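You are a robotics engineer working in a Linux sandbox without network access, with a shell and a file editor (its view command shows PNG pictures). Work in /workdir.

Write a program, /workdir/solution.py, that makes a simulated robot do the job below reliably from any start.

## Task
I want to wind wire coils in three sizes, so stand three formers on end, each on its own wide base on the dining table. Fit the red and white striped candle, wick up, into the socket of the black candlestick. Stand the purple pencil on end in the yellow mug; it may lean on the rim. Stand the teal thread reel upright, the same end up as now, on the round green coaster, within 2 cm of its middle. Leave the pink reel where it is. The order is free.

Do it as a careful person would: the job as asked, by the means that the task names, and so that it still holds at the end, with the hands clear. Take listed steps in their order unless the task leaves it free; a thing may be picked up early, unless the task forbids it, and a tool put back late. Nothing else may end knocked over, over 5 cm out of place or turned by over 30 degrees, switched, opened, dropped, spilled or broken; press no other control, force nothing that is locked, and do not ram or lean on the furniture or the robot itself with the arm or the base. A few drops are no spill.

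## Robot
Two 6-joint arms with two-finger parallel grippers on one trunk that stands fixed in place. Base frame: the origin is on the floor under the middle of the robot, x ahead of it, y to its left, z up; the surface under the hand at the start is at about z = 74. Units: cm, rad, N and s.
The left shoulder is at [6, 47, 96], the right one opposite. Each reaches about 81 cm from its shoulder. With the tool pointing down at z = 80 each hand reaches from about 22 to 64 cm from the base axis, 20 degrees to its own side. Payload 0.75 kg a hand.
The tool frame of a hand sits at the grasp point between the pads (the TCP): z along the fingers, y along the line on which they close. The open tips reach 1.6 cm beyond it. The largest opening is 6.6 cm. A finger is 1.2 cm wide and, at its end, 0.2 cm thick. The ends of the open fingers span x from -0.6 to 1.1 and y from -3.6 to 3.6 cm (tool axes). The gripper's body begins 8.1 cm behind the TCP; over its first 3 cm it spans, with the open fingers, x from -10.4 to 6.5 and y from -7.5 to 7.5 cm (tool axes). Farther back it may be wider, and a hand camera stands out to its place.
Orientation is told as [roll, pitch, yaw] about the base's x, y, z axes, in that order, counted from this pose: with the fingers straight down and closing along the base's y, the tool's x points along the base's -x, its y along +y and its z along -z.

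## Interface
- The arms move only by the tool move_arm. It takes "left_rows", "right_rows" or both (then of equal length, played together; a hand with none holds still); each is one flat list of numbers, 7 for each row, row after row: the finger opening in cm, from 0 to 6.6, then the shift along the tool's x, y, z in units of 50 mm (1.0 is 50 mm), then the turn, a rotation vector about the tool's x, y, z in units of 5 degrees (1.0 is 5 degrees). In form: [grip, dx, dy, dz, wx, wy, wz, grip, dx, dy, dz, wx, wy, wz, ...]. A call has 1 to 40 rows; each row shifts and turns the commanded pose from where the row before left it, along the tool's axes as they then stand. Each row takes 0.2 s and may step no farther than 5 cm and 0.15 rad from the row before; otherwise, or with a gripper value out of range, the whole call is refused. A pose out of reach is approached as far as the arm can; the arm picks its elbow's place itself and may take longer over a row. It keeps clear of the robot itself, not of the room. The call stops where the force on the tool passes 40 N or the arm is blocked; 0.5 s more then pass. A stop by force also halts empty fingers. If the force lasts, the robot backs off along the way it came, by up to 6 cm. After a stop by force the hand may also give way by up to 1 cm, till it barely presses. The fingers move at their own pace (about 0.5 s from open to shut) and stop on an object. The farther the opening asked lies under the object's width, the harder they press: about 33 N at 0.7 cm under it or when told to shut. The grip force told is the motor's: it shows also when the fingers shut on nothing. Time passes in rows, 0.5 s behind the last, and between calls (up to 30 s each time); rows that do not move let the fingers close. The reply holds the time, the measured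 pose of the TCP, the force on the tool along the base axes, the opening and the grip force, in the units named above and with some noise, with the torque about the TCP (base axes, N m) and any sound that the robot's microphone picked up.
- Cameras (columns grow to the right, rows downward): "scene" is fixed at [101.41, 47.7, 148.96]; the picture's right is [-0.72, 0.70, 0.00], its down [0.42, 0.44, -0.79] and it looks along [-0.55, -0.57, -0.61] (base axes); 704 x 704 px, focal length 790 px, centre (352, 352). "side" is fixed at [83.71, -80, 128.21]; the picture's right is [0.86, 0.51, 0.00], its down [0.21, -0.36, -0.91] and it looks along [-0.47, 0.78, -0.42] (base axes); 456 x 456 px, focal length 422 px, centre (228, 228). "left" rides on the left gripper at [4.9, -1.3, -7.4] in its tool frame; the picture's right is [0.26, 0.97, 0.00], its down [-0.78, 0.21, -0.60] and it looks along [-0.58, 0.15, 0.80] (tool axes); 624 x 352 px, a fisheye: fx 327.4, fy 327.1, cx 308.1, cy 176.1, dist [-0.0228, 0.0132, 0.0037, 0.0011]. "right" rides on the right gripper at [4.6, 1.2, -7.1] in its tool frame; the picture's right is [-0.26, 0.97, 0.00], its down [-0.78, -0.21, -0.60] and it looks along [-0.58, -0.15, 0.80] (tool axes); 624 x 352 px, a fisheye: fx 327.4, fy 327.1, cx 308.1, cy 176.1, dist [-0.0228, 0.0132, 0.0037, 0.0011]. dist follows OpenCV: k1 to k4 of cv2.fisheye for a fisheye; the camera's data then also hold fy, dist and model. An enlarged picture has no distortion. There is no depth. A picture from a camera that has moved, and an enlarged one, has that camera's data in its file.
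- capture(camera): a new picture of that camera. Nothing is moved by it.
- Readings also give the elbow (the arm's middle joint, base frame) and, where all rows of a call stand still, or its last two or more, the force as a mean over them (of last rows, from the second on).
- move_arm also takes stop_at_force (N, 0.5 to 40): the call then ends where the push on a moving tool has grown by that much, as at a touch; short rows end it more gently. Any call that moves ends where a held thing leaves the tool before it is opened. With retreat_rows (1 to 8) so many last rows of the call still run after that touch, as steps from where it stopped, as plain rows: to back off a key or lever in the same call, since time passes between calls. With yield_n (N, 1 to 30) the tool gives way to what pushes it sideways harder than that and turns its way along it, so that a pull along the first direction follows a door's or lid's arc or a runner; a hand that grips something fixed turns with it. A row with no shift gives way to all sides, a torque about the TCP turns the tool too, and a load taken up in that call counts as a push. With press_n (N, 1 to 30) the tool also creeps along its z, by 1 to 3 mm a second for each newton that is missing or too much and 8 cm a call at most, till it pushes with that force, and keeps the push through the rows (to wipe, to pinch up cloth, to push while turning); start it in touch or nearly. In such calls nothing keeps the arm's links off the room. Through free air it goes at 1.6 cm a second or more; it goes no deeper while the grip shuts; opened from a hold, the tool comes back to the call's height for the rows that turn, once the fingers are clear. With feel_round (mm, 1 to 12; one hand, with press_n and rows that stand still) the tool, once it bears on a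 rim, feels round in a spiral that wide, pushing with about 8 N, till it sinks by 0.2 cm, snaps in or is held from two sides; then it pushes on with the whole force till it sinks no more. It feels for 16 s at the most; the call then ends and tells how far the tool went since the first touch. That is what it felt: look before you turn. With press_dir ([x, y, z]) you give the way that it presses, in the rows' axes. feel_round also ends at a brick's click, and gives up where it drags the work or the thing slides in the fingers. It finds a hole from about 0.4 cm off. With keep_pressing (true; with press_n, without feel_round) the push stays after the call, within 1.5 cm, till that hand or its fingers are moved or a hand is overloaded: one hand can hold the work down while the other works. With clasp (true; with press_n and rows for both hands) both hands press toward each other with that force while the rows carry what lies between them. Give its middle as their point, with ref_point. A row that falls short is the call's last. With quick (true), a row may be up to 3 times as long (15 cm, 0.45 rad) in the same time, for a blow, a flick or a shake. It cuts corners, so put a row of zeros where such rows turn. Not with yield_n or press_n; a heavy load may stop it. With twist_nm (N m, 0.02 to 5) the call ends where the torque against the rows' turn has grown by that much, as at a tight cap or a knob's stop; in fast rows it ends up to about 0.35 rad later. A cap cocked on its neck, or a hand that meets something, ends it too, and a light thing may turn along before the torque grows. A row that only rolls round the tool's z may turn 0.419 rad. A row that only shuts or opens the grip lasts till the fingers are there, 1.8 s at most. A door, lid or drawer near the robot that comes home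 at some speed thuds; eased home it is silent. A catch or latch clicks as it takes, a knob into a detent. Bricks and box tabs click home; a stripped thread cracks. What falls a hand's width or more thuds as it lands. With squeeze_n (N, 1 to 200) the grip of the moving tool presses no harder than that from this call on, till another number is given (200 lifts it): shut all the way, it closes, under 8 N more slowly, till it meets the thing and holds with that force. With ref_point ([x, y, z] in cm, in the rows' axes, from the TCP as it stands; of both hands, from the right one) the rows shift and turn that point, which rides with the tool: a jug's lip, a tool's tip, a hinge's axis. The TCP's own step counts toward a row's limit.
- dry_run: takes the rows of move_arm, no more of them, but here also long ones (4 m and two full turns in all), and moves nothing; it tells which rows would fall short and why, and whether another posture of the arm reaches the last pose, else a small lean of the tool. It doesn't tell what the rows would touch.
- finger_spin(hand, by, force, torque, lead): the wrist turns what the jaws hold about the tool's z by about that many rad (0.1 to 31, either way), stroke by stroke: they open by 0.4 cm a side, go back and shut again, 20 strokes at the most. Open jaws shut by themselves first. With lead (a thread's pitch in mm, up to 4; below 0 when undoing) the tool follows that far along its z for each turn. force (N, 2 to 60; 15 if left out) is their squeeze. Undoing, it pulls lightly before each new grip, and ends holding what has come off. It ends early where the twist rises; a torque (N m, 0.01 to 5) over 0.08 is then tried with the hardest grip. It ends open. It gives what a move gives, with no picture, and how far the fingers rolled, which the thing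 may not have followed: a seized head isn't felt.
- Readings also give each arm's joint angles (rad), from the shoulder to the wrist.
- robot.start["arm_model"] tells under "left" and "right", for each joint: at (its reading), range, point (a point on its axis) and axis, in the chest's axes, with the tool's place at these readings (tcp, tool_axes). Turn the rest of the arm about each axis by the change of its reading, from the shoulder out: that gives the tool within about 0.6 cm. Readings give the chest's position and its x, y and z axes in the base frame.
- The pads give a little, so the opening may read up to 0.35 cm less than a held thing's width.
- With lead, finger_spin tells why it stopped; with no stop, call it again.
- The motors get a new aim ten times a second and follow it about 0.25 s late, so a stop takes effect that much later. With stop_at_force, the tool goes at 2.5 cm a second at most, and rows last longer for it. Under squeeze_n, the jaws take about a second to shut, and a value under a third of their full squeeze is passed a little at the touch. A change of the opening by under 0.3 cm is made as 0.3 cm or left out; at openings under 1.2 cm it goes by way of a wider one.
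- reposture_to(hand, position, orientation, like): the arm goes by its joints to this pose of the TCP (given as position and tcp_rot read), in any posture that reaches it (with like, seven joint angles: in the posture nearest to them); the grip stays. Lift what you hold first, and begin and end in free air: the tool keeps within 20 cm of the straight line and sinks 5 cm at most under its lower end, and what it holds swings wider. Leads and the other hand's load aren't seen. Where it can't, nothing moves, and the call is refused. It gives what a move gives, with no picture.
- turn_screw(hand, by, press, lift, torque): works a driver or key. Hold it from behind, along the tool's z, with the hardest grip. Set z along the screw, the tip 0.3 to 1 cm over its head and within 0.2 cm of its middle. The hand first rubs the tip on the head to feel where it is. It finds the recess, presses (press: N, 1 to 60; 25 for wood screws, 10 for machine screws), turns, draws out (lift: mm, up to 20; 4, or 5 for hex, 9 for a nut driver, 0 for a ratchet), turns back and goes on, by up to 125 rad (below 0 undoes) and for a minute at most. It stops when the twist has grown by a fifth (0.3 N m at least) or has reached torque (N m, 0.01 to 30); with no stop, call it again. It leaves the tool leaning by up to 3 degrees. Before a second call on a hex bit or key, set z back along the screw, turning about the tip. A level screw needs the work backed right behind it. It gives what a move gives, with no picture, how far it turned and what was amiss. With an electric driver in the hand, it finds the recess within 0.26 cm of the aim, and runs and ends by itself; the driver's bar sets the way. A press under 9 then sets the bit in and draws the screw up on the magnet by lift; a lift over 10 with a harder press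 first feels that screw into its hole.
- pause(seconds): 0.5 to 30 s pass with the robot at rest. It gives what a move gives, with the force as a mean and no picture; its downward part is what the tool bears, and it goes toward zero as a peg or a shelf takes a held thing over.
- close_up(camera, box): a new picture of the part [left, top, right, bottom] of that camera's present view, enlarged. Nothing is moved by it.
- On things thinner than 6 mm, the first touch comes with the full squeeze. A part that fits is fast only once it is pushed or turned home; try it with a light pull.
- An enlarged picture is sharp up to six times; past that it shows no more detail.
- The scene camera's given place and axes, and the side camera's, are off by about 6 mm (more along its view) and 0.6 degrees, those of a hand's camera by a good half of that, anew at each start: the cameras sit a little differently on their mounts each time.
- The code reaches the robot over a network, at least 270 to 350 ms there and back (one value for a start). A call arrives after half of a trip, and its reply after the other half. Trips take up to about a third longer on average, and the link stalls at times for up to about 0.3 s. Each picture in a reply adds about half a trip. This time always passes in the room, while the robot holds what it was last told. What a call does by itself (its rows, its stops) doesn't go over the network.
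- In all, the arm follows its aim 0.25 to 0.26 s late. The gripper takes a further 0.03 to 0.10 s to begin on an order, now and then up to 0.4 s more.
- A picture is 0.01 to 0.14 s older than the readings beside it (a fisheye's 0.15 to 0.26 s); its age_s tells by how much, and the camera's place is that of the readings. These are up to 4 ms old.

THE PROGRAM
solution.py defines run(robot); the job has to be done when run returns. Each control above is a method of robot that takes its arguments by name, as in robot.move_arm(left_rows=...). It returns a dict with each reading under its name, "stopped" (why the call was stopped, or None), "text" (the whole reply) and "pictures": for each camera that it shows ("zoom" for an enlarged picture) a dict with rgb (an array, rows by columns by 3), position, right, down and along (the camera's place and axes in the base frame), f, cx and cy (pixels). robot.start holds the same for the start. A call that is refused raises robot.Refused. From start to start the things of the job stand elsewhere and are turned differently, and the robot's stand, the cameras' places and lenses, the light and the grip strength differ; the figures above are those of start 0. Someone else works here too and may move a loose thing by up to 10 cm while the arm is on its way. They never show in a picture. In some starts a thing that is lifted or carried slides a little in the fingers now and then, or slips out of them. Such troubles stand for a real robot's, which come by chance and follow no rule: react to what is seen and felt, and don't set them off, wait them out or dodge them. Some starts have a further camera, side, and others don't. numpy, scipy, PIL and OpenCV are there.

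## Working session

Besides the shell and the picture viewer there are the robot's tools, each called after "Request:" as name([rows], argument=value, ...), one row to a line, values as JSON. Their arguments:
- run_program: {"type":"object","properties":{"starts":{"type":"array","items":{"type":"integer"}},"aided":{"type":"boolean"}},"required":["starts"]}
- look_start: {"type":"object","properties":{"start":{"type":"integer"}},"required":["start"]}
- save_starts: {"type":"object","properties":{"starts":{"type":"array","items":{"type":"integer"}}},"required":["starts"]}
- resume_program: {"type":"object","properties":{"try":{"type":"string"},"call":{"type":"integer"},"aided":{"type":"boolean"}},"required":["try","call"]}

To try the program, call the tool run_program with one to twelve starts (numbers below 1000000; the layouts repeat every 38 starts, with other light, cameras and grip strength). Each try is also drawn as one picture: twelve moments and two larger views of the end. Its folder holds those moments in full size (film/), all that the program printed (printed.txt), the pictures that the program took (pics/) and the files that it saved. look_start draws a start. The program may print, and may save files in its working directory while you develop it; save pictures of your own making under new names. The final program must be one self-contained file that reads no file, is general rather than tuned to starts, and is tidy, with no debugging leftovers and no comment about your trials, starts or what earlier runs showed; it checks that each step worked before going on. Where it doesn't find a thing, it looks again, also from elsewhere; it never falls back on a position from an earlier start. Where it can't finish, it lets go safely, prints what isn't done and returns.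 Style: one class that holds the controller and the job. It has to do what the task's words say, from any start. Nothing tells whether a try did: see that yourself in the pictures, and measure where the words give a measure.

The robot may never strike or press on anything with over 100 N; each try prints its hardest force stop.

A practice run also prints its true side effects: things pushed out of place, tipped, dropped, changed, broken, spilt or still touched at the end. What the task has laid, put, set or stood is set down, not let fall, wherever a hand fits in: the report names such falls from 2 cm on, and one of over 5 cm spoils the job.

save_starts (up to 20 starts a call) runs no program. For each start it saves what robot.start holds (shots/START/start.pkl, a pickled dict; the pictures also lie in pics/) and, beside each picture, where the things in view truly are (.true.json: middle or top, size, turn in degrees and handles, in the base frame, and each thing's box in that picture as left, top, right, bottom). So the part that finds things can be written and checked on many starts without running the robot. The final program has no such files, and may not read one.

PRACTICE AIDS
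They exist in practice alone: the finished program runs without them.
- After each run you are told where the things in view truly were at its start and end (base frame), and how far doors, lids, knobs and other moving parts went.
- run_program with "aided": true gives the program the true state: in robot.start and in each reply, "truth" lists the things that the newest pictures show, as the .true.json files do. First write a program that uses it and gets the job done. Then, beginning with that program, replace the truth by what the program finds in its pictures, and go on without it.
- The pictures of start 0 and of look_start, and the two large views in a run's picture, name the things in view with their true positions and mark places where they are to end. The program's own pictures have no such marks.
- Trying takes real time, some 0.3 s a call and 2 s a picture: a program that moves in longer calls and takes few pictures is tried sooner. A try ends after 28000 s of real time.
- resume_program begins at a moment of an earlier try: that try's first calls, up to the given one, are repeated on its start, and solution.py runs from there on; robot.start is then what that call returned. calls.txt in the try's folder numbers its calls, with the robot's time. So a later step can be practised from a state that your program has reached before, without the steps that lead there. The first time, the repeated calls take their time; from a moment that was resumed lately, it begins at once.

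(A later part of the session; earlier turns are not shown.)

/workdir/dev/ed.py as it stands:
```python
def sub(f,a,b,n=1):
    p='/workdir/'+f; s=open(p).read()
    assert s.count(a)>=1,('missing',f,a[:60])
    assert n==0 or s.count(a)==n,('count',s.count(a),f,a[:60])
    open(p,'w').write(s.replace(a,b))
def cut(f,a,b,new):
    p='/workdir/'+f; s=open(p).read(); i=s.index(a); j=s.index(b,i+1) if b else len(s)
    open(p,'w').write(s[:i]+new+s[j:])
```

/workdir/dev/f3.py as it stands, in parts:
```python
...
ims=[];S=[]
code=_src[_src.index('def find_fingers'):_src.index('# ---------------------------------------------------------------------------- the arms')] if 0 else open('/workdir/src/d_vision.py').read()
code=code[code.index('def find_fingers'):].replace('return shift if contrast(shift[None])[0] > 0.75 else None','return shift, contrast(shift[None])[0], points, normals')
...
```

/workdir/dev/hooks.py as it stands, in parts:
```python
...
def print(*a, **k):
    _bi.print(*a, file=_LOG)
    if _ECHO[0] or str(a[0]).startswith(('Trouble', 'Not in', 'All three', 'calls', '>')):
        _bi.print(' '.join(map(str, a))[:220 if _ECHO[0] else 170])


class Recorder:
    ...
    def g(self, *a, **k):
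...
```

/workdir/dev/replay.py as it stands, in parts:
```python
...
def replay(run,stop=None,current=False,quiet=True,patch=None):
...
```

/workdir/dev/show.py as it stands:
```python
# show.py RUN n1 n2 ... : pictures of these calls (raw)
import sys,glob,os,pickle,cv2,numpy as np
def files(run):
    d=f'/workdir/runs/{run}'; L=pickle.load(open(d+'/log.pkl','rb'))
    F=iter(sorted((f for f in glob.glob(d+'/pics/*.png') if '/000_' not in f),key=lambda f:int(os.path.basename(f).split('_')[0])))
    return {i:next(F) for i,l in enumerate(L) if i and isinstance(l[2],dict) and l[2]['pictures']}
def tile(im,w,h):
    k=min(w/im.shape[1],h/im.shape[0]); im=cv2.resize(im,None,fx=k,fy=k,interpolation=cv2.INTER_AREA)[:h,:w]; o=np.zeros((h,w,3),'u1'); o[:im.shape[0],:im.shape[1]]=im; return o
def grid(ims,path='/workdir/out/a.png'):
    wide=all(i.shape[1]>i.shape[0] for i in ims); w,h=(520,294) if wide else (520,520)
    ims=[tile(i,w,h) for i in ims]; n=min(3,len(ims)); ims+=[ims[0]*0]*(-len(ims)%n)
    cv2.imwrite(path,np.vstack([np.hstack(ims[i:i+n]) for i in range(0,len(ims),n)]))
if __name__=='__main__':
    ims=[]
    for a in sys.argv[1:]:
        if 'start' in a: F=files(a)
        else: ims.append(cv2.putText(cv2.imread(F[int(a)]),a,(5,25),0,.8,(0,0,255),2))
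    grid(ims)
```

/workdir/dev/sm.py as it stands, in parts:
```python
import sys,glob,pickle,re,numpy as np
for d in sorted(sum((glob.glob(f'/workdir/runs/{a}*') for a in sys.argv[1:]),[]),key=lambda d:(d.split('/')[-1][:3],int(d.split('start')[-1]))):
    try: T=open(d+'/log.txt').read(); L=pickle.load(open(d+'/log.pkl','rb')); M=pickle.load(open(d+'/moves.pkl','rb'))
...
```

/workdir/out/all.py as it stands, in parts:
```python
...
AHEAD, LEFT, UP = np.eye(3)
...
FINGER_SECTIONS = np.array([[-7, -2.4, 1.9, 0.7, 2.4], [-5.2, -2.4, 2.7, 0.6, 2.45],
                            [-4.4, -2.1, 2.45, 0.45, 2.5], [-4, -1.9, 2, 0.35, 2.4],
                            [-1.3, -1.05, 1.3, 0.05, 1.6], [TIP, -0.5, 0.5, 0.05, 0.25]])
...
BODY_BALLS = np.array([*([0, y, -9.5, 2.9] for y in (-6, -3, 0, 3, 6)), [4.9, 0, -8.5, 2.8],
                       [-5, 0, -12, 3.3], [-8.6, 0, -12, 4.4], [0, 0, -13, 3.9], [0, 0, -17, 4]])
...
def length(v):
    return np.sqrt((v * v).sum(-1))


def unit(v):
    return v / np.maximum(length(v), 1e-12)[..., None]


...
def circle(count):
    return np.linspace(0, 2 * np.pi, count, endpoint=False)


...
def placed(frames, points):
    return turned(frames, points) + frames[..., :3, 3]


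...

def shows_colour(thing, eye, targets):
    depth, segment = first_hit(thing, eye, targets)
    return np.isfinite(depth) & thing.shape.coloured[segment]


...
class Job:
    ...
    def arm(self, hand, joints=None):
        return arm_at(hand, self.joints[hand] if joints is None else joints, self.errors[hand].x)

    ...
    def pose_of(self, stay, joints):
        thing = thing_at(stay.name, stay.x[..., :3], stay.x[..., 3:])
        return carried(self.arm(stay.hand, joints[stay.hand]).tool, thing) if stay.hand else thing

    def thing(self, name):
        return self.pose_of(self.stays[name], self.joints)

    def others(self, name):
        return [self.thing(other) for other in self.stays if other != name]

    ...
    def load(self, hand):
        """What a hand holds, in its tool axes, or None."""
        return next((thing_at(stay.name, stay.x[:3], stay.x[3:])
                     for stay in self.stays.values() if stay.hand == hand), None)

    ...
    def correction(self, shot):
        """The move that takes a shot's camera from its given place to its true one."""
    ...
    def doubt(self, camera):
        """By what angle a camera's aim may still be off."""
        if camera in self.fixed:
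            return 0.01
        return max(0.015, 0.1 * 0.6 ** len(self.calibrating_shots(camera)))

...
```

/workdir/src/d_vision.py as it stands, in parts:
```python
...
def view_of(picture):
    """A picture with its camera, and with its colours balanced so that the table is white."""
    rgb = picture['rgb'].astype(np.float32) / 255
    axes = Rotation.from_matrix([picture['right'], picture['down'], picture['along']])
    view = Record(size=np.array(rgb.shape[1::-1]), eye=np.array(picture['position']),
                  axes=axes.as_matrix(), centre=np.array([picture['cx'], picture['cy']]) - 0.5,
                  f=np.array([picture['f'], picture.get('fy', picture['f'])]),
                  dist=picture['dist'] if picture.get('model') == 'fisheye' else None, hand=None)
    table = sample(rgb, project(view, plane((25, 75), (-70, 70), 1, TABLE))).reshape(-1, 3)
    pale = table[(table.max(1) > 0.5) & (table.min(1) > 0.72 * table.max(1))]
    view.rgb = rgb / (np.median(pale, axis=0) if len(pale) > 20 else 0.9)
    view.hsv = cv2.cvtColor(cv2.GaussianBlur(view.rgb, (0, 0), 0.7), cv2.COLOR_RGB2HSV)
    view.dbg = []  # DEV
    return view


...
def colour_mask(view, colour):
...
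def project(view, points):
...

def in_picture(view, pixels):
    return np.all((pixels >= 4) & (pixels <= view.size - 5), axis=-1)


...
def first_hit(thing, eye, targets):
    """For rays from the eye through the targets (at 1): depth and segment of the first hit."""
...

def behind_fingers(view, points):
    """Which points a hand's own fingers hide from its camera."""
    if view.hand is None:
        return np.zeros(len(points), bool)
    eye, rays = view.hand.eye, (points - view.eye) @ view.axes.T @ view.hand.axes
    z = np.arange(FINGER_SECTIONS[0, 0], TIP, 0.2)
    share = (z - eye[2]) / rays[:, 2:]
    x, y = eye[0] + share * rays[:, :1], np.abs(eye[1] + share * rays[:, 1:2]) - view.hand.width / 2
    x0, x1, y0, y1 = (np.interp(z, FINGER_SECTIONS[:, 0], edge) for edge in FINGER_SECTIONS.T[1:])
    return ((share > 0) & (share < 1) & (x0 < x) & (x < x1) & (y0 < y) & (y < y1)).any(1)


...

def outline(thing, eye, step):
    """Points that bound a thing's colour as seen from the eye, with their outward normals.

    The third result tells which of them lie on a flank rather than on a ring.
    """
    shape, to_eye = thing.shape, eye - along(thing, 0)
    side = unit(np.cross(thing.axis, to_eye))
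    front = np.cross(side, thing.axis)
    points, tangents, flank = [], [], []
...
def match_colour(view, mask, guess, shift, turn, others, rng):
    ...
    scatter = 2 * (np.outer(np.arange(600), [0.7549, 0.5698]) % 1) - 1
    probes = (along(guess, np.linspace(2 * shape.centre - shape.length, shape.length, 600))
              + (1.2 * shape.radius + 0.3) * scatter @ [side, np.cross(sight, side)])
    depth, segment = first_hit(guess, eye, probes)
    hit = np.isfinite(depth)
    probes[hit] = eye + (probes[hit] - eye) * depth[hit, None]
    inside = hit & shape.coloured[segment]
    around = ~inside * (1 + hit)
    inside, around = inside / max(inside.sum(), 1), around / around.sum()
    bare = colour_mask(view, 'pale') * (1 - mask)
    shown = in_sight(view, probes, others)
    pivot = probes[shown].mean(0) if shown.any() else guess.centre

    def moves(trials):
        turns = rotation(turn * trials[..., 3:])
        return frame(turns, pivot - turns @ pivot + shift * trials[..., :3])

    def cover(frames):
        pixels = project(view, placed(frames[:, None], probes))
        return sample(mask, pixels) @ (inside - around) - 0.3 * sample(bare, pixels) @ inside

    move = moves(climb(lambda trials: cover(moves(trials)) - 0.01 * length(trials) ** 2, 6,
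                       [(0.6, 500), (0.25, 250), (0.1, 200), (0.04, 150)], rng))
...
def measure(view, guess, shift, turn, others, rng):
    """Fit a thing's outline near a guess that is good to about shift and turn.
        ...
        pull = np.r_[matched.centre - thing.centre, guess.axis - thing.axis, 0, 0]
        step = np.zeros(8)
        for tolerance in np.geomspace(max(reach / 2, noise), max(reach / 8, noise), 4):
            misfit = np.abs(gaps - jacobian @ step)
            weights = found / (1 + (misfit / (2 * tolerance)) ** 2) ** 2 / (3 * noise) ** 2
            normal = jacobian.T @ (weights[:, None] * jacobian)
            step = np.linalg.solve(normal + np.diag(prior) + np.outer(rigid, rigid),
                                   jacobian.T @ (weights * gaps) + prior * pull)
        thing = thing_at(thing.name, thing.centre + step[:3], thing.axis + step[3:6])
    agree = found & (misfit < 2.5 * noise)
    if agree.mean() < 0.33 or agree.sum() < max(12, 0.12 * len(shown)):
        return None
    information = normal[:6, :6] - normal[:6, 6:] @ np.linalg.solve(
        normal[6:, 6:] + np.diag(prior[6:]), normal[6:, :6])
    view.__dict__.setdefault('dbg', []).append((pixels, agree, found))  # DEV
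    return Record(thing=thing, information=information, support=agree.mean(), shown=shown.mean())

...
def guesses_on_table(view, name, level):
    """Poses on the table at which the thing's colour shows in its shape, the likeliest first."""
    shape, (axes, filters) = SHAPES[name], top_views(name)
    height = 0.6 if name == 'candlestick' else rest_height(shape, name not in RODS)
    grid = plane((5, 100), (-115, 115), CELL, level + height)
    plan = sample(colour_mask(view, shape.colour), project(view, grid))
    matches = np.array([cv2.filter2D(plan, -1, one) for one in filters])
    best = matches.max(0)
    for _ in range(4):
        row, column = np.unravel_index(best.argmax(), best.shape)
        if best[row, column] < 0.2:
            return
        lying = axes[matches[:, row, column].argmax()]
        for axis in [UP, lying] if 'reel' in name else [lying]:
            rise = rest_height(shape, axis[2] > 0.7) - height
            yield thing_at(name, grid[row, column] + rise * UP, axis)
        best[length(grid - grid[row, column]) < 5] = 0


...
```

View /workdir/out/a.png

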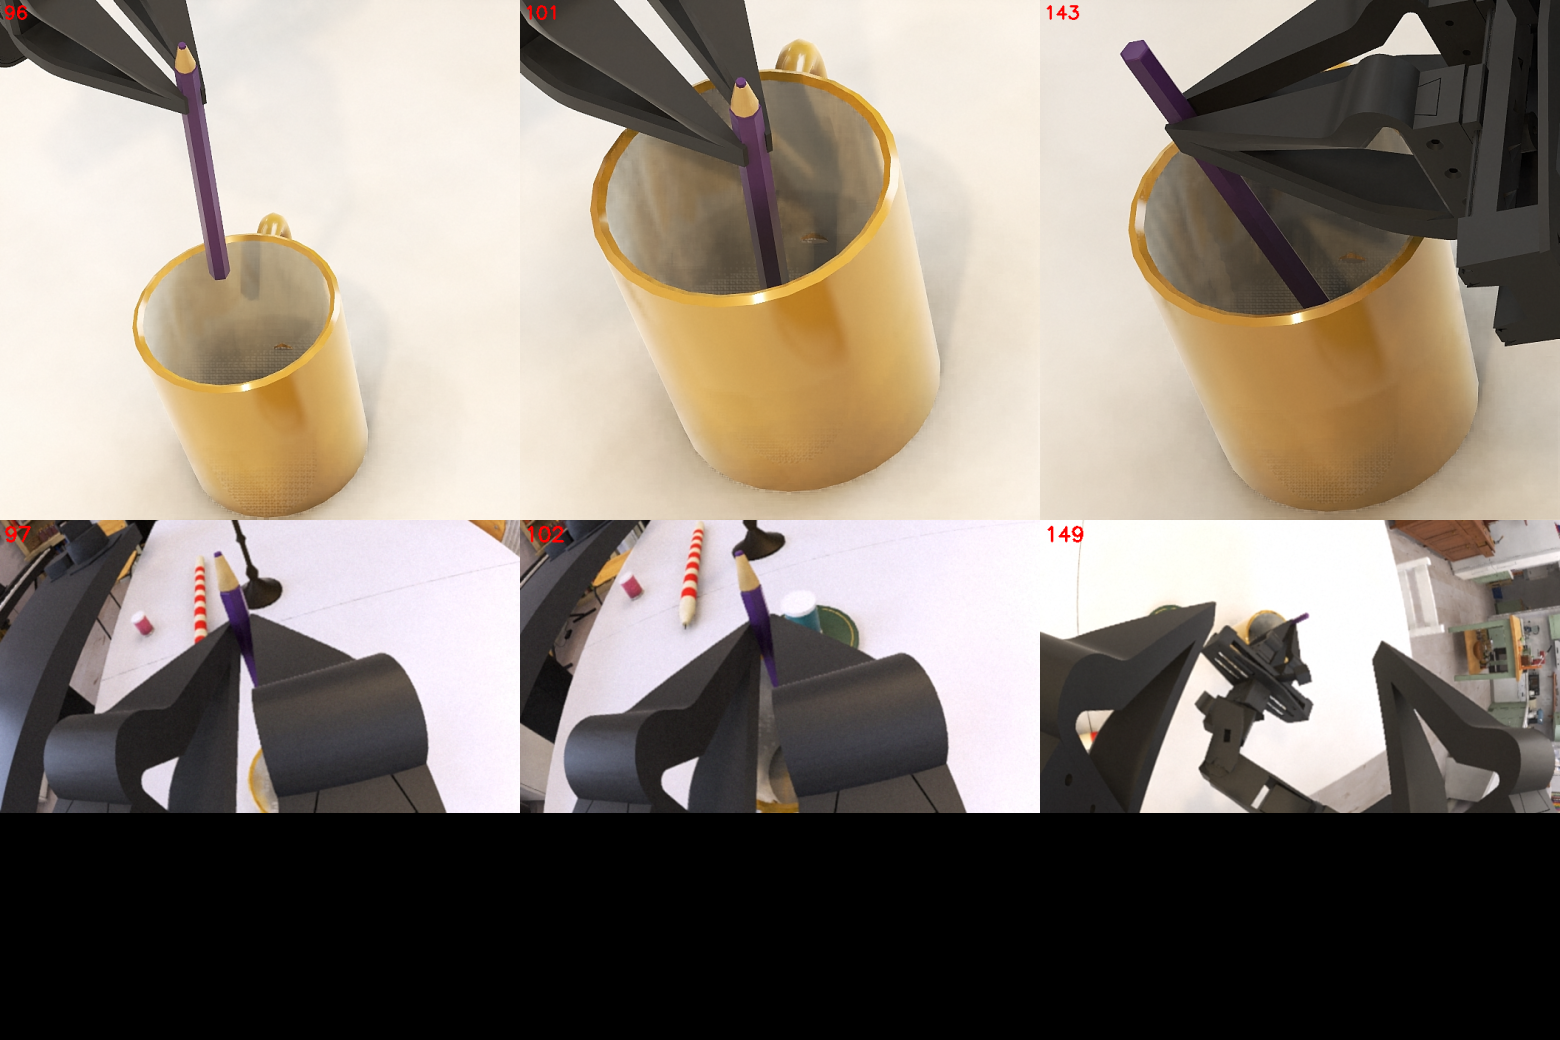

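```bash
cd /workdir/dev; export OMP_NUM_THREADS=1; cat > mk.py <<'EOF'
# mk.py colour RUN n... : colour masks of those pictures
import sys,glob,pickle,numpy as np,cv2
from show import files,grid
from PIL import Image
N={}; exec(''.join(open(f).read() for f in sorted(glob.glob('/workdir/src/[a-x]_*.py'))),N)
def view(run,n,c={}):
    if run not in c: c[run]=files(run),pickle.load(open(f'/workdir/runs/{run}/log.pkl','rb'))
    F,L=c[run]; p=list(L[n][2]['pictures'].values())[0]
    return N['view_of'](dict(p,rgb=np.array(Image.open(F[n]))))
if __name__=='__main__':
    ims=[]
    for a in sys.argv[2:]:
        if 'start' in a: run=a; continue
        v=view(run,int(a)); m=N['colour_mask'](v,sys.argv[1]); im=np.clip(v.rgb[...,::-1],0,1)**0.7*255
        im[m>0]=0.5*im[m>0]+[0,127,0]; ims.append(im.astype('u1'))
    grid(ims)
EOF
python mk.py purple 014_start12 96 101 143 97 102 103; python - <<'EOF'
from mk import *
np.set_printoptions(precision=2,suppress=True,linewidth=200)
v=view('014_start12',101); k=v.size[0]/520
for x,y in((225,130),(235,170),(242,220),(248,260),(300,200),(150,200)): print(v.hsv[int(y*k),int(x*k)-8:int(x*k)+9:8].ravel())
v=view('014_start12',97); k=v.size[0]/520
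for x,y in((235,80),(240,100),(245,120),(251,150)): print(v.hsv[int(y*k),int(x*k)-4:int(x*k)+5:4].ravel())
EOF
```

```text
[287.36   0.33   0.38 299.96   0.35   0.39 299.53   0.36   0.38]
[298.79   0.37   0.33 299.47   0.37   0.34 296.55   0.39   0.35]
[313.92   0.26   0.22 310.63   0.29   0.21 312.53   0.29   0.21]
[343.25   0.11   0.32 324.54   0.21   0.19 327.4    0.21   0.19]
[34.16  0.16  0.39 40.73  0.14  0.39 44.58  0.14  0.39]
[36.97  0.3   0.64 37.18  0.25  0.62 35.13  0.26  0.62]
[271.06   0.55   0.41 273.64   0.51   0.37 272.8    0.52   0.37]
[267.26   0.6    0.34 274.5    0.54   0.27 276.74   0.58   0.22]
[285.3    0.77   0.09 278.93   0.6    0.14 283.02   0.72   0.13]
[262.12   0.09   0.74 268.37   0.55   0.39 270.78   0.5    0.37]
```

View /workdir/out/a.png

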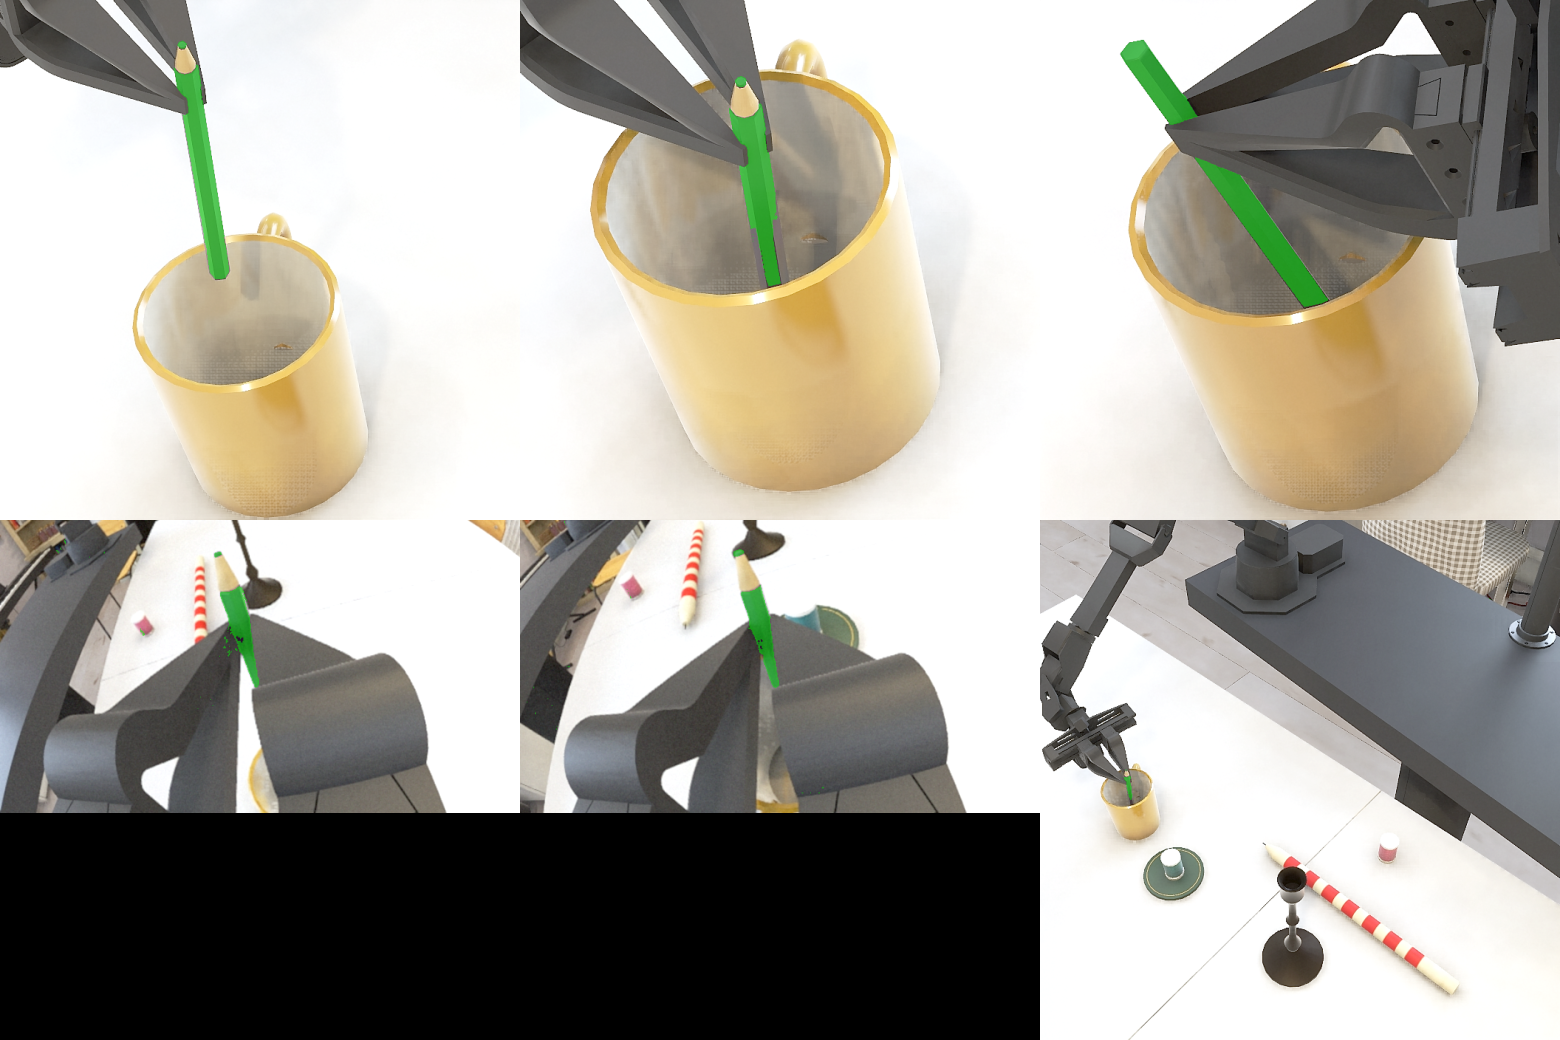

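```bash
cd /workdir/dev; export OMP_NUM_THREADS=1; mkdir -p ../out/corp; cat > corp.py <<'EOF'
# record every track() of a try: corrected camera, guesses, hands, and the adjusted poses
from replay import *
from multiprocessing import Pool
def one(run):
    R=[]
    def patch(G):
        f=G['Job'].track
        def track(self,shots,names):
            T=lambda t:(t.name,t.centre.copy(),t.axis.copy()); new=[]
            for sh in shots:
                c=self.correction(sh)
                for n in names:
                    if n not in self.stays: continue
                    st=self.stays[n]; g=self.pose_of(st,sh.joints); d=self.doubt(sh.camera); eye=G['placed'](c,sh.view.eye)
                    s,t=(0.2,0.01) if st.sighted else st.spread[2:4]
                    new.append(dict(n=sh.n,cam=sh.camera,corr=c,guess=T(g),shift=s+d*np.linalg.norm(g.centre-eye),turn=t+d,others=[T(o) for o in self.others(n)],held=st.hand,doubt=d,
                        hands=[(h,self.arm(h,sh.joints[h]).tool,self.width[h]) for h in('left','right')],sh=sh))
            f(self,shots,names)
            for r in new:
                sh=r.pop('sh'); n=r['guess'][0]
                r['after']=T(G['carried'](r['corr']@np.linalg.inv(self.correction(sh)),self.pose_of(self.stays[n],sh.joints)))
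            R.extend(new)
        G['Job'].track=track
    G=replay(run,200,patch=patch); pickle.dump(R,open(f'/workdir/out/corp/{run}.pkl','wb')); return run,G['FAKE'].i,len(G['FAKE'].L),len(R)
if __name__=='__main__':
    with Pool(2,maxtasksperchild=1) as p: print(list(p.imap(one,[os.path.basename(d) for a in sys.argv[1:] for d in sorted(glob.glob(f'/workdir/runs/{a}*'))])))
EOF
time python corp.py 014 012
```

```text
[('014_start12', 201, 473, 568), ('014_start13', 139, 140, 339), ('014_start2', 139, 140, 322), ('014_start24', 181, 182, 451), ('014_start26', 129, 130, 306), ('014_start27', 139, 140, 335), ('014_start33', 128, 129, 295), ('014_start34', 165, 166, 407), ('014_start35', 131, 132, 299), ('014_start36', 145, 146, 339), ('014_start37', 131, 132, 295), ('014_start51', 150, 151, 351), ('012_start20', 137, 138, 341), ('012_start22', 132, 133, 295), ('012_start24', 134, 135, 295), ('012_start25', 128, 129, 295), ('012_start26', 143, 144, 319), ('012_start27', 155, 156, 421), ('012_start28', 130, 131, 295), ('012_start29', 128, 129, 295), ('012_start30', 131, 132, 295), ('012_start31', 136, 137, 306), ('012_start32', 146, 147, 353), ('012_start51', 146, 147, 351)]
real	7m23.560s
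user	13m59.175s
sys	0m20.087s
```

```bash
cd /workdir/dev; export OMP_NUM_THREADS=1; cat ../src/[a-x]_*.py > ../out/v_old.py; cp -r ../src ../out/src_014
cat > ev.py <<'EOF'
# ev.py VARIANT : run measure() of out/v_VARIANT.py over the recorded cases;  ev.py cmp A B
import sys,glob,os,pickle,time,numpy as np
from PIL import Image
from show import files
from multiprocessing import Pool
def load(v):
    N={}; exec(open(f'/workdir/out/v_{v}.py').read(),N); return N
def view_for(N,run,r,c={}):
    if c.get('run')!=run: c.update(run=run,F=files(run),L=pickle.load(open(f'/workdir/runs/{run}/log.pkl','rb')),n=None)
    if c['n']!=(r['n'],id(N)):
        c['n']=(r['n'],id(N)); c['v']=N['view_of'](dict(list(c['L'][r['n']][2]['pictures'].values())[0],rgb=np.array(Image.open(c['F'][r['n']]))))
    v=N['corrected'](c['v'],r['corr']); v.dbg=[]; R=N['Record']
    v.hands=[R(tool=t,width=w) for h,t,w in r['hands']]
    for h,t,w in r['hands']:
        if h==r['cam']:
            o=N['corrected'](v,np.linalg.inv(t)); v.hand=R(eye=o.eye,axes=o.axes,width=w)
    return v
def wanted(r):
    return min(np.linalg.norm(t[:3,3]-r['guess'][1]) for h,t,w in r['hands'])<(30 if r['guess'][0]=='candlestick' else 18)
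def one(a):
    var,run=a; N=load(var); out=[]; T=lambda t:N['thing_at'](*t)
    for i,r in enumerate(pickle.load(open(f'/workdir/out/corp/{run}.pkl','rb'))):
        if not wanted(r): continue
        v=view_for(N,run,r); g=T(r['guess'])
        if not N['in_picture'](v,N['project'](v,N['along'](g,g.shape.h))).any(): continue
        t0=time.process_time(); s=N['measure'](v,g,r['shift'],r['turn'],[T(o) for o in r['others']],np.random.default_rng(i)); sup=mis=sh=0
        if s:
            A=T(r['after']); d=np.r_[s.thing.centre-A.centre,s.thing.axis-A.axis*np.sign(A.axis@s.thing.axis)]
            I=s.information@np.linalg.inv(np.eye(6)+np.repeat([0.03,0.002],3)[:,None]**2*s.information); sup,mis,sh=s.support,abs(d@I@d)**.5,s.shown
        out.append((run,i,r['n'],g.name,bool(r['held']),r['cam'] in('left','right'),sup,mis,sh,time.process_time()-t0))
    return out
if __name__=='__main__':
    if sys.argv[1]!='cmp':
        with Pool(2) as p: O=sum(p.map(one,[(sys.argv[1],os.path.basename(f)[:-4]) for f in sorted(glob.glob('/workdir/out/corp/*.pkl'))],1),[])
        pickle.dump(O,open(f'/workdir/out/ev_{sys.argv[1]}.pkl','wb'))
    else:
        Os=[pickle.load(open(f'/workdir/out/ev_{v}.pkl','rb')) for v in sys.argv[2:]]
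        for k in sorted({o[3:6] for o in Os[0]}):
            l=f'{k[0]:12s}{"held" if k[1] else "    "} {"hand" if k[2] else "fix "}'
            for O in Os:
                X=np.array([o[6:] for o in O if o[3:6]==k]); f=X[:,0]>0
                l+=f' | n{len(X):4d} none{(~f).sum():3d} weak{(f&(X[:,0]<.45)).sum():3d} bad{(X[:,1]>8).sum():3d} badsure{((X[:,1]>8)&(X[:,0]>.5)).sum():3d} sup{np.median(X[f,0]):.2f} m{np.median(X[f,1]):.1f} {X[:,3].mean()*1000:3.0f}ms'
            print(l)
EOF
cat > e1.py <<'EOF'
from ed import *
cut('src/d_vision.py','def behind_fingers(','def outline(','''def behind_hand(hand, eye, points):
    """Which points a hand's body or fingers hide from the eye."""
    eye, points = (placed(np.linalg.inv(hand.tool), place) for place in (eye, points))
    rays, far = unit(points - eye), length(points - eye)[:, None]
    balls, fingers = BODY_BALLS[:, :3] - eye, -2.7 * UP - eye
    nearest = np.clip(rays @ balls.T, 4, far)[..., None] * rays[:, None]
    hidden = (length(nearest - balls) < BODY_BALLS[:, 3] - 0.5).any(1)
    near = length(np.cross(rays, fingers)) < 5.5 + hand.width / 2
    depths = np.clip((rays[near] @ fingers)[:, None] + np.arange(-6, 6, 0.2), 1, far[near] - 0.1)
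    x, y, z = eye[:, None, None] + rays[near].T[..., None] * depths
    y = np.abs(y) - hand.width / 2
    x0, x1, y0, y1 = (np.interp(z, FINGER_SECTIONS[:, 0], edge, 0, 0)
                      for edge in FINGER_SECTIONS.T[1:])
    hidden[near] |= ((x0 < x) & (x < x1) & (y0 < y) & (y < y1)).any(1)
    return hidden


def in_sight(view, points, others):
    """Which points lie in the picture, behind neither the hands nor the other things."""
    return np.all([in_picture(view, project(view, points)),
                   *(~behind_hand(hand, view.eye, points) for hand in view.hands),
                   *(first_hit(other, view.eye, points)[0] > 0.995 for other in others)], axis=0)


''')
sub('src/d_vision.py',", hand=None)",")")
EOF
python e1.py; cat ../src/[a-x]_*.py > ../out/v_a.py
python - <<'EOF'
s=open('/workdir/out/v_a.py').read()
a='''    inside, around = inside / max(inside.sum(), 1), around / around.sum()
    bare = colour_mask(view, 'pale') * (1 - mask)
    shown = in_sight(view, probes, others)
'''
b='''    shown = in_sight(view, probes, others)
    weight = np.where(shown, 1, 0.1)
    inside, around = (part * weight / max(part @ weight, 1) for part in (inside, around))
    bare = colour_mask(view, 'pale') * (1 - mask)
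'''
assert a in s; open('/workdir/out/v_b.py','w').write(s.replace(a,b))
EOF
time python ev.py old; python ev.py a; python ev.py b; python ev.py cmp old a b
```

```text
candle           fix  | n 149 none  0 weak  0 bad  0 badsure  0 sup0.77 m0.5  79ms | n 149 none  0 weak  0 bad  0 badsure  0 sup0.86 m0.5  83ms | n 149 none  0 weak  0 bad  0 badsure  0 sup0.86 m0.5  84ms
candle           hand | n 148 none  3 weak  0 bad  2 badsure  2 sup0.86 m1.2 120ms | n 148 none  3 weak  0 bad  2 badsure  2 sup0.86 m1.2 131ms | n 148 none  3 weak  0 bad  1 badsure  1 sup0.86 m1.2 137ms
candle      held fix  | n  69 none  0 weak  0 bad  0 badsure  0 sup0.84 m1.5  93ms | n  69 none  0 weak  0 bad  0 badsure  0 sup0.85 m1.5  99ms | n  69 none  0 weak  0 bad  0 badsure  0 sup0.85 m1.5 103ms
candle      held hand | n  69 none  0 weak  0 bad  0 badsure  0 sup0.83 m1.0 123ms | n  69 none  0 weak  0 bad  0 badsure  0 sup0.83 m1.0 134ms | n  69 none  0 weak  0 bad  0 badsure  0 sup0.83 m1.0 139ms
candlestick      fix  | n 276 none  0 weak  1 bad  0 badsure  0 sup0.94 m0.4  82ms | n 276 none  0 weak  0 bad  0 badsure  0 sup0.95 m0.4  84ms | n 276 none  0 weak  0 bad  0 badsure  0 sup0.95 m0.4  87ms
candlestick      hand | n 188 none  8 weak  0 bad  0 badsure  0 sup0.98 m1.0 112ms | n 188 none  8 weak  0 bad  0 badsure  0 sup0.98 m1.0 118ms | n 188 none 10 weak  0 bad  1 badsure  1 sup0.98 m1.0 123ms
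coaster          fix  | n 116 none  0 weak  2 bad  0 badsure  0 sup0.90 m0.9  83ms | n 116 none  0 weak  0 bad  0 badsure  0 sup0.99 m0.8  85ms | n 116 none  0 weak  0 bad  0 badsure  0 sup0.99 m0.8  88ms
coaster          hand | n  93 none  0 weak  0 bad  0 badsure  0 sup0.99 m1.2 103ms | n  93 none  0 weak  0 bad  0 badsure  0 sup0.99 m1.2 107ms | n  93 none  0 weak  0 bad  0 badsure  0 sup0.99 m1.3 112ms
mug              fix  | n 164 none  4 weak 27 bad  0 badsure  0 sup0.76 m1.0 112ms | n 164 none  0 weak  0 bad  0 badsure  0 sup0.79 m0.9 113ms | n 164 none  0 weak  0 bad  0 badsure  0 sup0.79 m0.9 118ms
mug              hand | n 137 none 72 weak  1 bad  0 badsure  0 sup0.89 m1.2 105ms | n 137 none 68 weak  0 bad  0 badsure  0 sup0.89 m1.3 109ms | n 137 none 67 weak  0 bad  1 badsure  1 sup0.88 m1.3 114ms
pencil           fix  | n 151 none 14 weak 11 bad 11 badsure 11 sup0.94 m0.5  70ms | n 151 none 14 weak  0 bad 10 badsure 10 sup0.97 m0.5  71ms | n 151 none 14 weak  0 bad  6 badsure  6 sup0.97 m0.5  73ms
pencil           hand | n 143 none 10 weak  0 bad  3 badsure  3 sup0.99 m1.0 100ms | n 143 none 10 weak  0 bad  3 badsure  3 sup0.99 m1.0 104ms | n 143 none 10 weak  0 bad  3 badsure  3 sup1.00 m1.0 108ms
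pencil      held fix  | n 100 none 10 weak  3 bad 27 badsure 24 sup0.81 m1.2  78ms | n 100 none  5 weak  4 bad 25 badsure 21 sup0.91 m1.2  81ms | n 100 none  4 weak  2 bad 21 badsure 19 sup0.91 m1.0  84ms
pencil      held hand | n 101 none 18 weak  0 bad  3 badsure  3 sup0.94 m1.4  98ms | n 101 none 11 weak  0 bad  6 badsure  5 sup0.94 m1.4 103ms | n 101 none 11 weak  0 bad  4 badsure  4 sup0.94 m1.3 107ms
pink reel        fix  | n 129 none 25 weak  5 bad  0 badsure  0 sup0.79 m0.5  68ms | n 129 none 29 weak  0 bad  0 badsure  0 sup0.82 m0.5  68ms | n 129 none 30 weak  0 bad  0 badsure  0 sup0.82 m0.5  69ms
pink reel        hand | n 125 none  3 weak  1 bad  4 badsure  4 sup0.93 m1.3  98ms | n 125 none  3 weak  1 bad  5 badsure  5 sup0.93 m1.3 101ms | n 125 none  3 weak  1 bad  9 badsure  9 sup0.94 m1.3 104ms
teal reel        fix  | n 123 none 32 weak  4 bad  0 badsure  0 sup0.68 m0.4  69ms | n 123 none 31 weak  2 bad  0 badsure  0 sup0.71 m0.5  69ms | n 123 none 31 weak  3 bad  1 badsure  0 sup0.73 m0.5  70ms
teal reel        hand | n 129 none 17 weak  3 bad  1 badsure  1 sup0.89 m1.4  99ms | n 129 none 18 weak  2 bad  1 badsure  1 sup0.89 m1.4 100ms | n 129 none 18 weak  2 bad  1 badsure  1 sup0.89 m1.4 104ms
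teal reel   held fix  | n  78 none 44 weak  2 bad  6 badsure  5 sup0.65 m1.5  78ms | n  78 none 29 weak 13 bad 18 badsure  4 sup0.75 m2.7  80ms | n  78 none 23 weak  6 bad 12 badsure  5 sup0.77 m2.8  83ms
teal reel   held hand | n  78 none  4 weak  3 bad  3 badsure  0 sup0.82 m0.7 101ms | n  78 none  5 weak  1 bad  2 badsure  0 sup0.83 m0.6 105ms | n  78 none  4 weak  2 bad  2 badsure  0 sup0.83 m0.7 108ms
real	2m16.031s
user	4m14.283s
sys	0m7.345s
```

```bash
cd /workdir/dev; export OMP_NUM_THREADS=1; cat > evs.py <<'EOF'
# evs.py VARIANT "condition on o" [skip]: draw these cases
from ev import *
from show import grid
import cv2
var=sys.argv[1]; N=load(var); T=lambda t:N['thing_at'](*t); ims=[]
O=[o for o in pickle.load(open(f'/workdir/out/ev_{var}.pkl','rb')) if eval(sys.argv[2],dict(zip('run i n name held hand sup mis sh t'.split(),o)))]
if len(sys.argv)>3: O=eval('O['+sys.argv[3]+']')
for o in O[:24]:
    r=pickle.load(open(f'/workdir/out/corp/{o[0]}.pkl','rb'))[o[1]]; v=view_for(N,o[0],r); g=T(r['guess']); A=T(r['after'])
    s=N['measure'](v,g,r['shift'],r['turn'],[T(x) for x in r['others']],np.random.default_rng(o[1]))
    P=N['project'](v,N['outline'](A,v.eye,0.15)[0]); P=P[N['in_picture'](v,P)]; c=(P.min(0)+P.max(0))/2; k=250/(np.ptp(P,axis=0).max()*1.3+10)
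    im=cv2.warpAffine((np.clip(v.rgb[...,::-1],0,1)**.7*255).astype('u1'),np.array([[k,0,125-k*c[0]],[0,k,125-k*c[1]]]),(250,250))
    for p in P: cv2.circle(im,tuple(((p-c)*k+125).astype(int)),0,(255,0,0),-1)
    if s:
        for p,a in zip(*v.dbg[-1][:2]): cv2.circle(im,tuple(((p-c)*k+125).astype(int)),0,(0,255,0) if a else (0,0,255),-1)
    cv2.putText(im,f'{o[0][1:3]}_{o[0][9:]} {o[2]} s{o[6]:.2f} m{o[7]:.0f}',(2,14),0,.5,(0,0,255),1); ims.append(im)
ims+=[ims[0]*0]*(-len(ims)%6); cv2.imwrite('/workdir/out/a.png',np.vstack([np.hstack(ims[i:i+6]) for i in range(0,len(ims),6)])); print(len(O))
EOF
python evs.py b "name=='pencil' and held and not hand and (mis>8 or sup==0)"
```

```text
25
```

View /workdir/out/a.png

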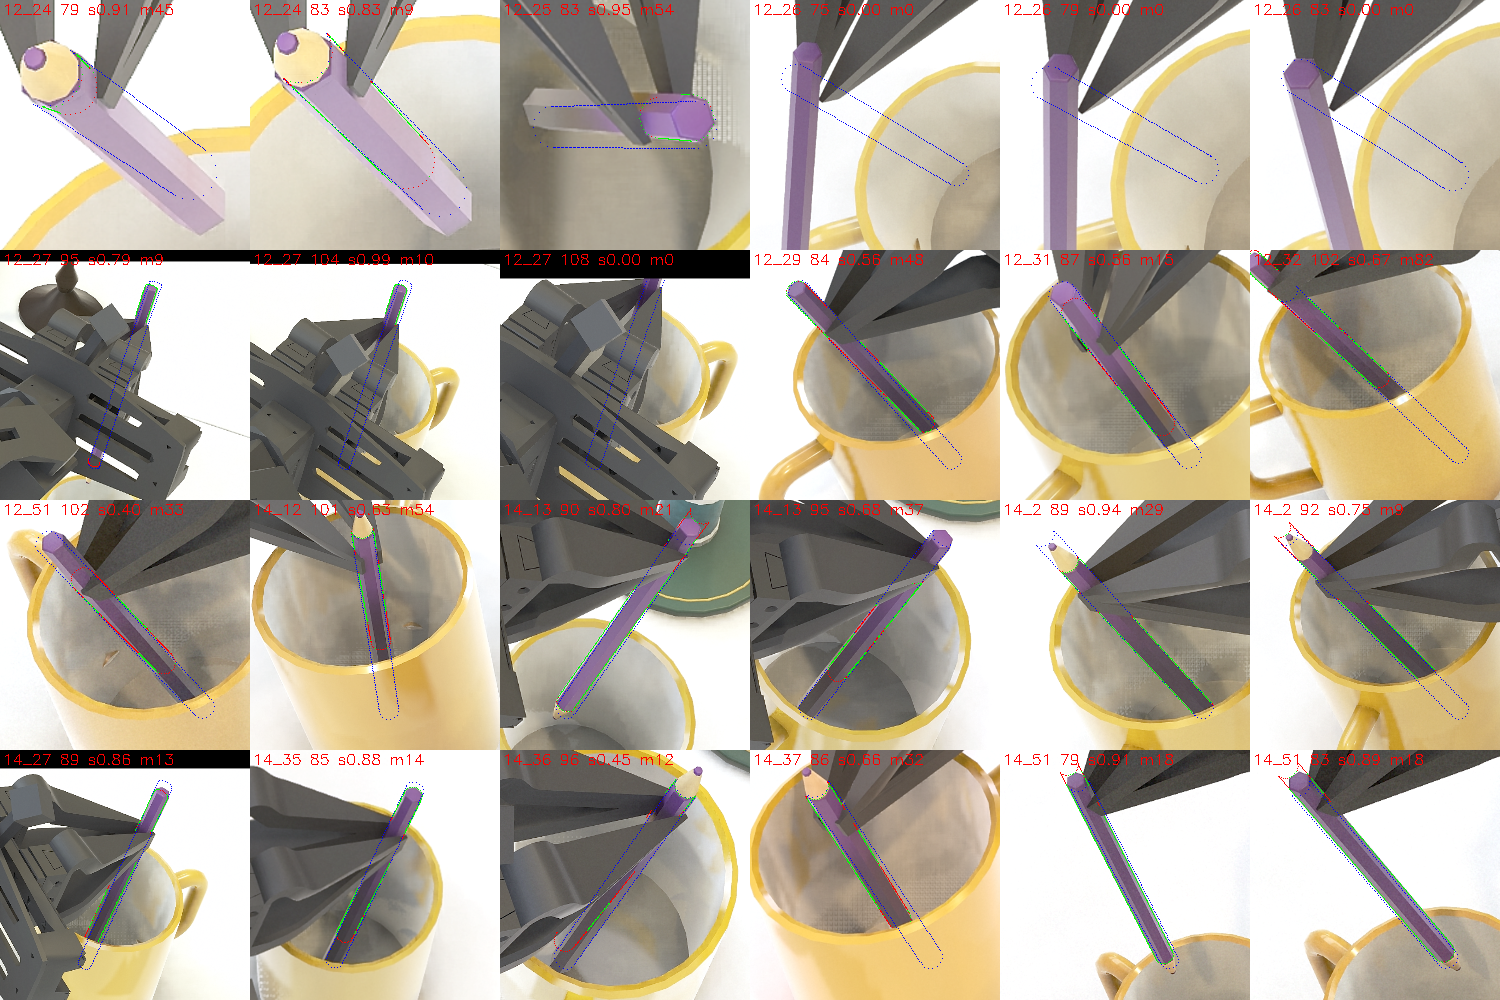

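```bash
cd /workdir/dev; export OMP_NUM_THREADS=1; python evs.py b "name=='teal reel' and held and (mis>8 or hand and sup<0.45) or name in ('candlestick','mug') and mis>8"
```

```text
20
```

View /workdir/out/a.png

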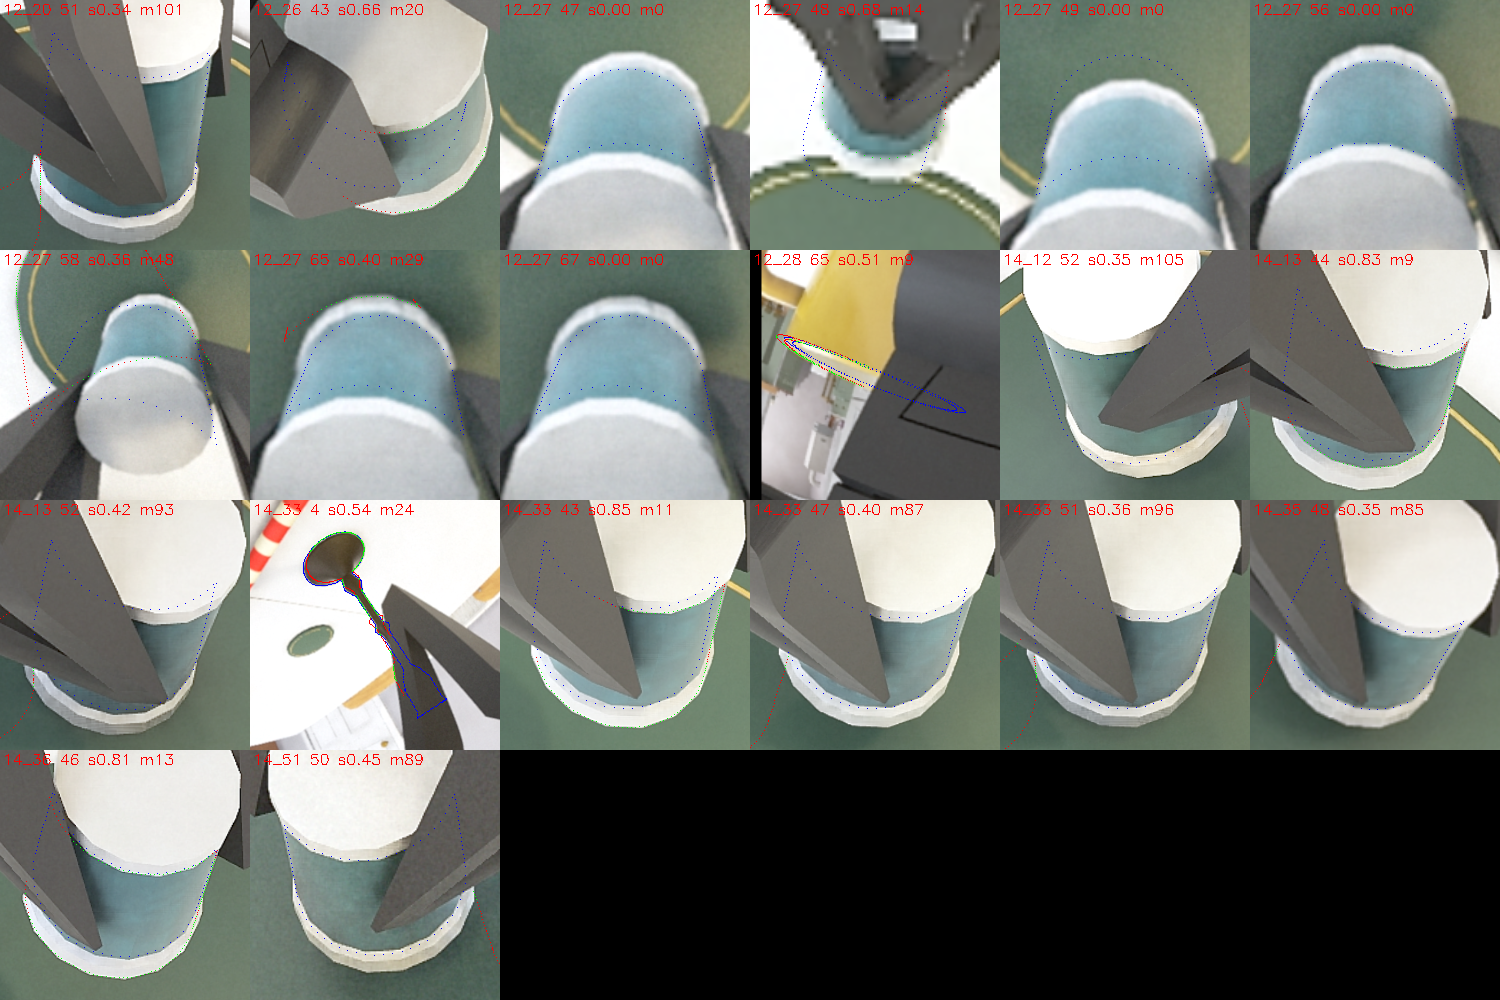

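```bash
cd /workdir/dev; export OMP_NUM_THREADS=1; cat > cs.py <<'EOF'
from ev import *
import cv2
def one(run):
    N=load('b'); T=lambda t:N['thing_at'](*t); out=[]; rng=np.random.default_rng(0); seen=set()
    for r in pickle.load(open(f'/workdir/out/corp/{run}.pkl','rb')):
        n=r['guess'][0]
        if n not in('teal reel','coaster') or r['n']>70 or (r['n'],n) in seen: continue
        seen.add((r['n'],n))
        v=view_for(N,run,r); A=T(r['after']); P=A.centre+rng.uniform(-1,1,(600,3))*A.shape.radius*1.3
        d,seg=N['first_hit'](A,v.eye,P); ok=np.isfinite(d)&A.shape.coloured[seg]
        for e in np.r_[np.eye(3),-np.eye(3)]*.3: ok&=N['shows_colour'](A,v.eye,P+e)
        P=(v.eye+(P-v.eye)*np.where(ok,d,1)[:,None])[ok]
        if len(P)<20: continue
        P=P[N['in_sight'](v,P,[T(o) for o in r['others']])]
        if len(P)<20: continue
        p=N['project'](v,P).round().astype(int); out.append((run,r['n'],r['cam'],n,bool(r['held']),v.hsv[p[:,1],p[:,0]]))
    return out
if __name__=='__main__':
    with Pool(2) as p: O=sum(p.map(one,[os.path.basename(f)[:-4] for f in sorted(glob.glob('/workdir/out/corp/*.pkl'))],1),[])
    pickle.dump(O,open('/workdir/out/cs.pkl','wb'))
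    im=np.full((1000,1500,3),255,'u1')
    for run,n,cam,name,held,X in O:
        h,s,v=np.median(X,0); c=(0,150,0) if name=='coaster' else (0,0,255) if held else (255,0,0); oy=500*(cam!='scene')
        cv2.circle(im,(int((h-60)*4.4),oy+int(490-s*600)),2,c,-1); cv2.circle(im,(750+int((h-60)*4.4),oy+int(490-v*600)),2,c,-1)
    for ox in(0,750):
        for oy in(0,500):
            for h in range(80,230,20): cv2.putText(im,str(h),(ox+int((h-60)*4.4)-12,oy+495),0,.4,(0,0,0))
            for s in np.arange(.1,.8,.1): cv2.putText(im,f'{s:.1f}',(ox,oy+int(494-s*600)),0,.4,(0,0,0))
    cv2.imwrite('/workdir/out/a.png',im)
    D={}
    for run,n,cam,name,held,X in O: D.setdefault((run,n,cam),{})[name]=np.median(X[:,0])
    d=np.array([v['teal reel']-v['coaster'] for v in D.values() if len(v)==2]); print(len(d),np.percentile(d,[0,1,5,25,50,75,95]))
EOF
python cs.py
```

```text
503 [-96.87023926  -7.34325409  20.45516968  37.89044571  57.04650879
  73.37808228  93.14939117]
```

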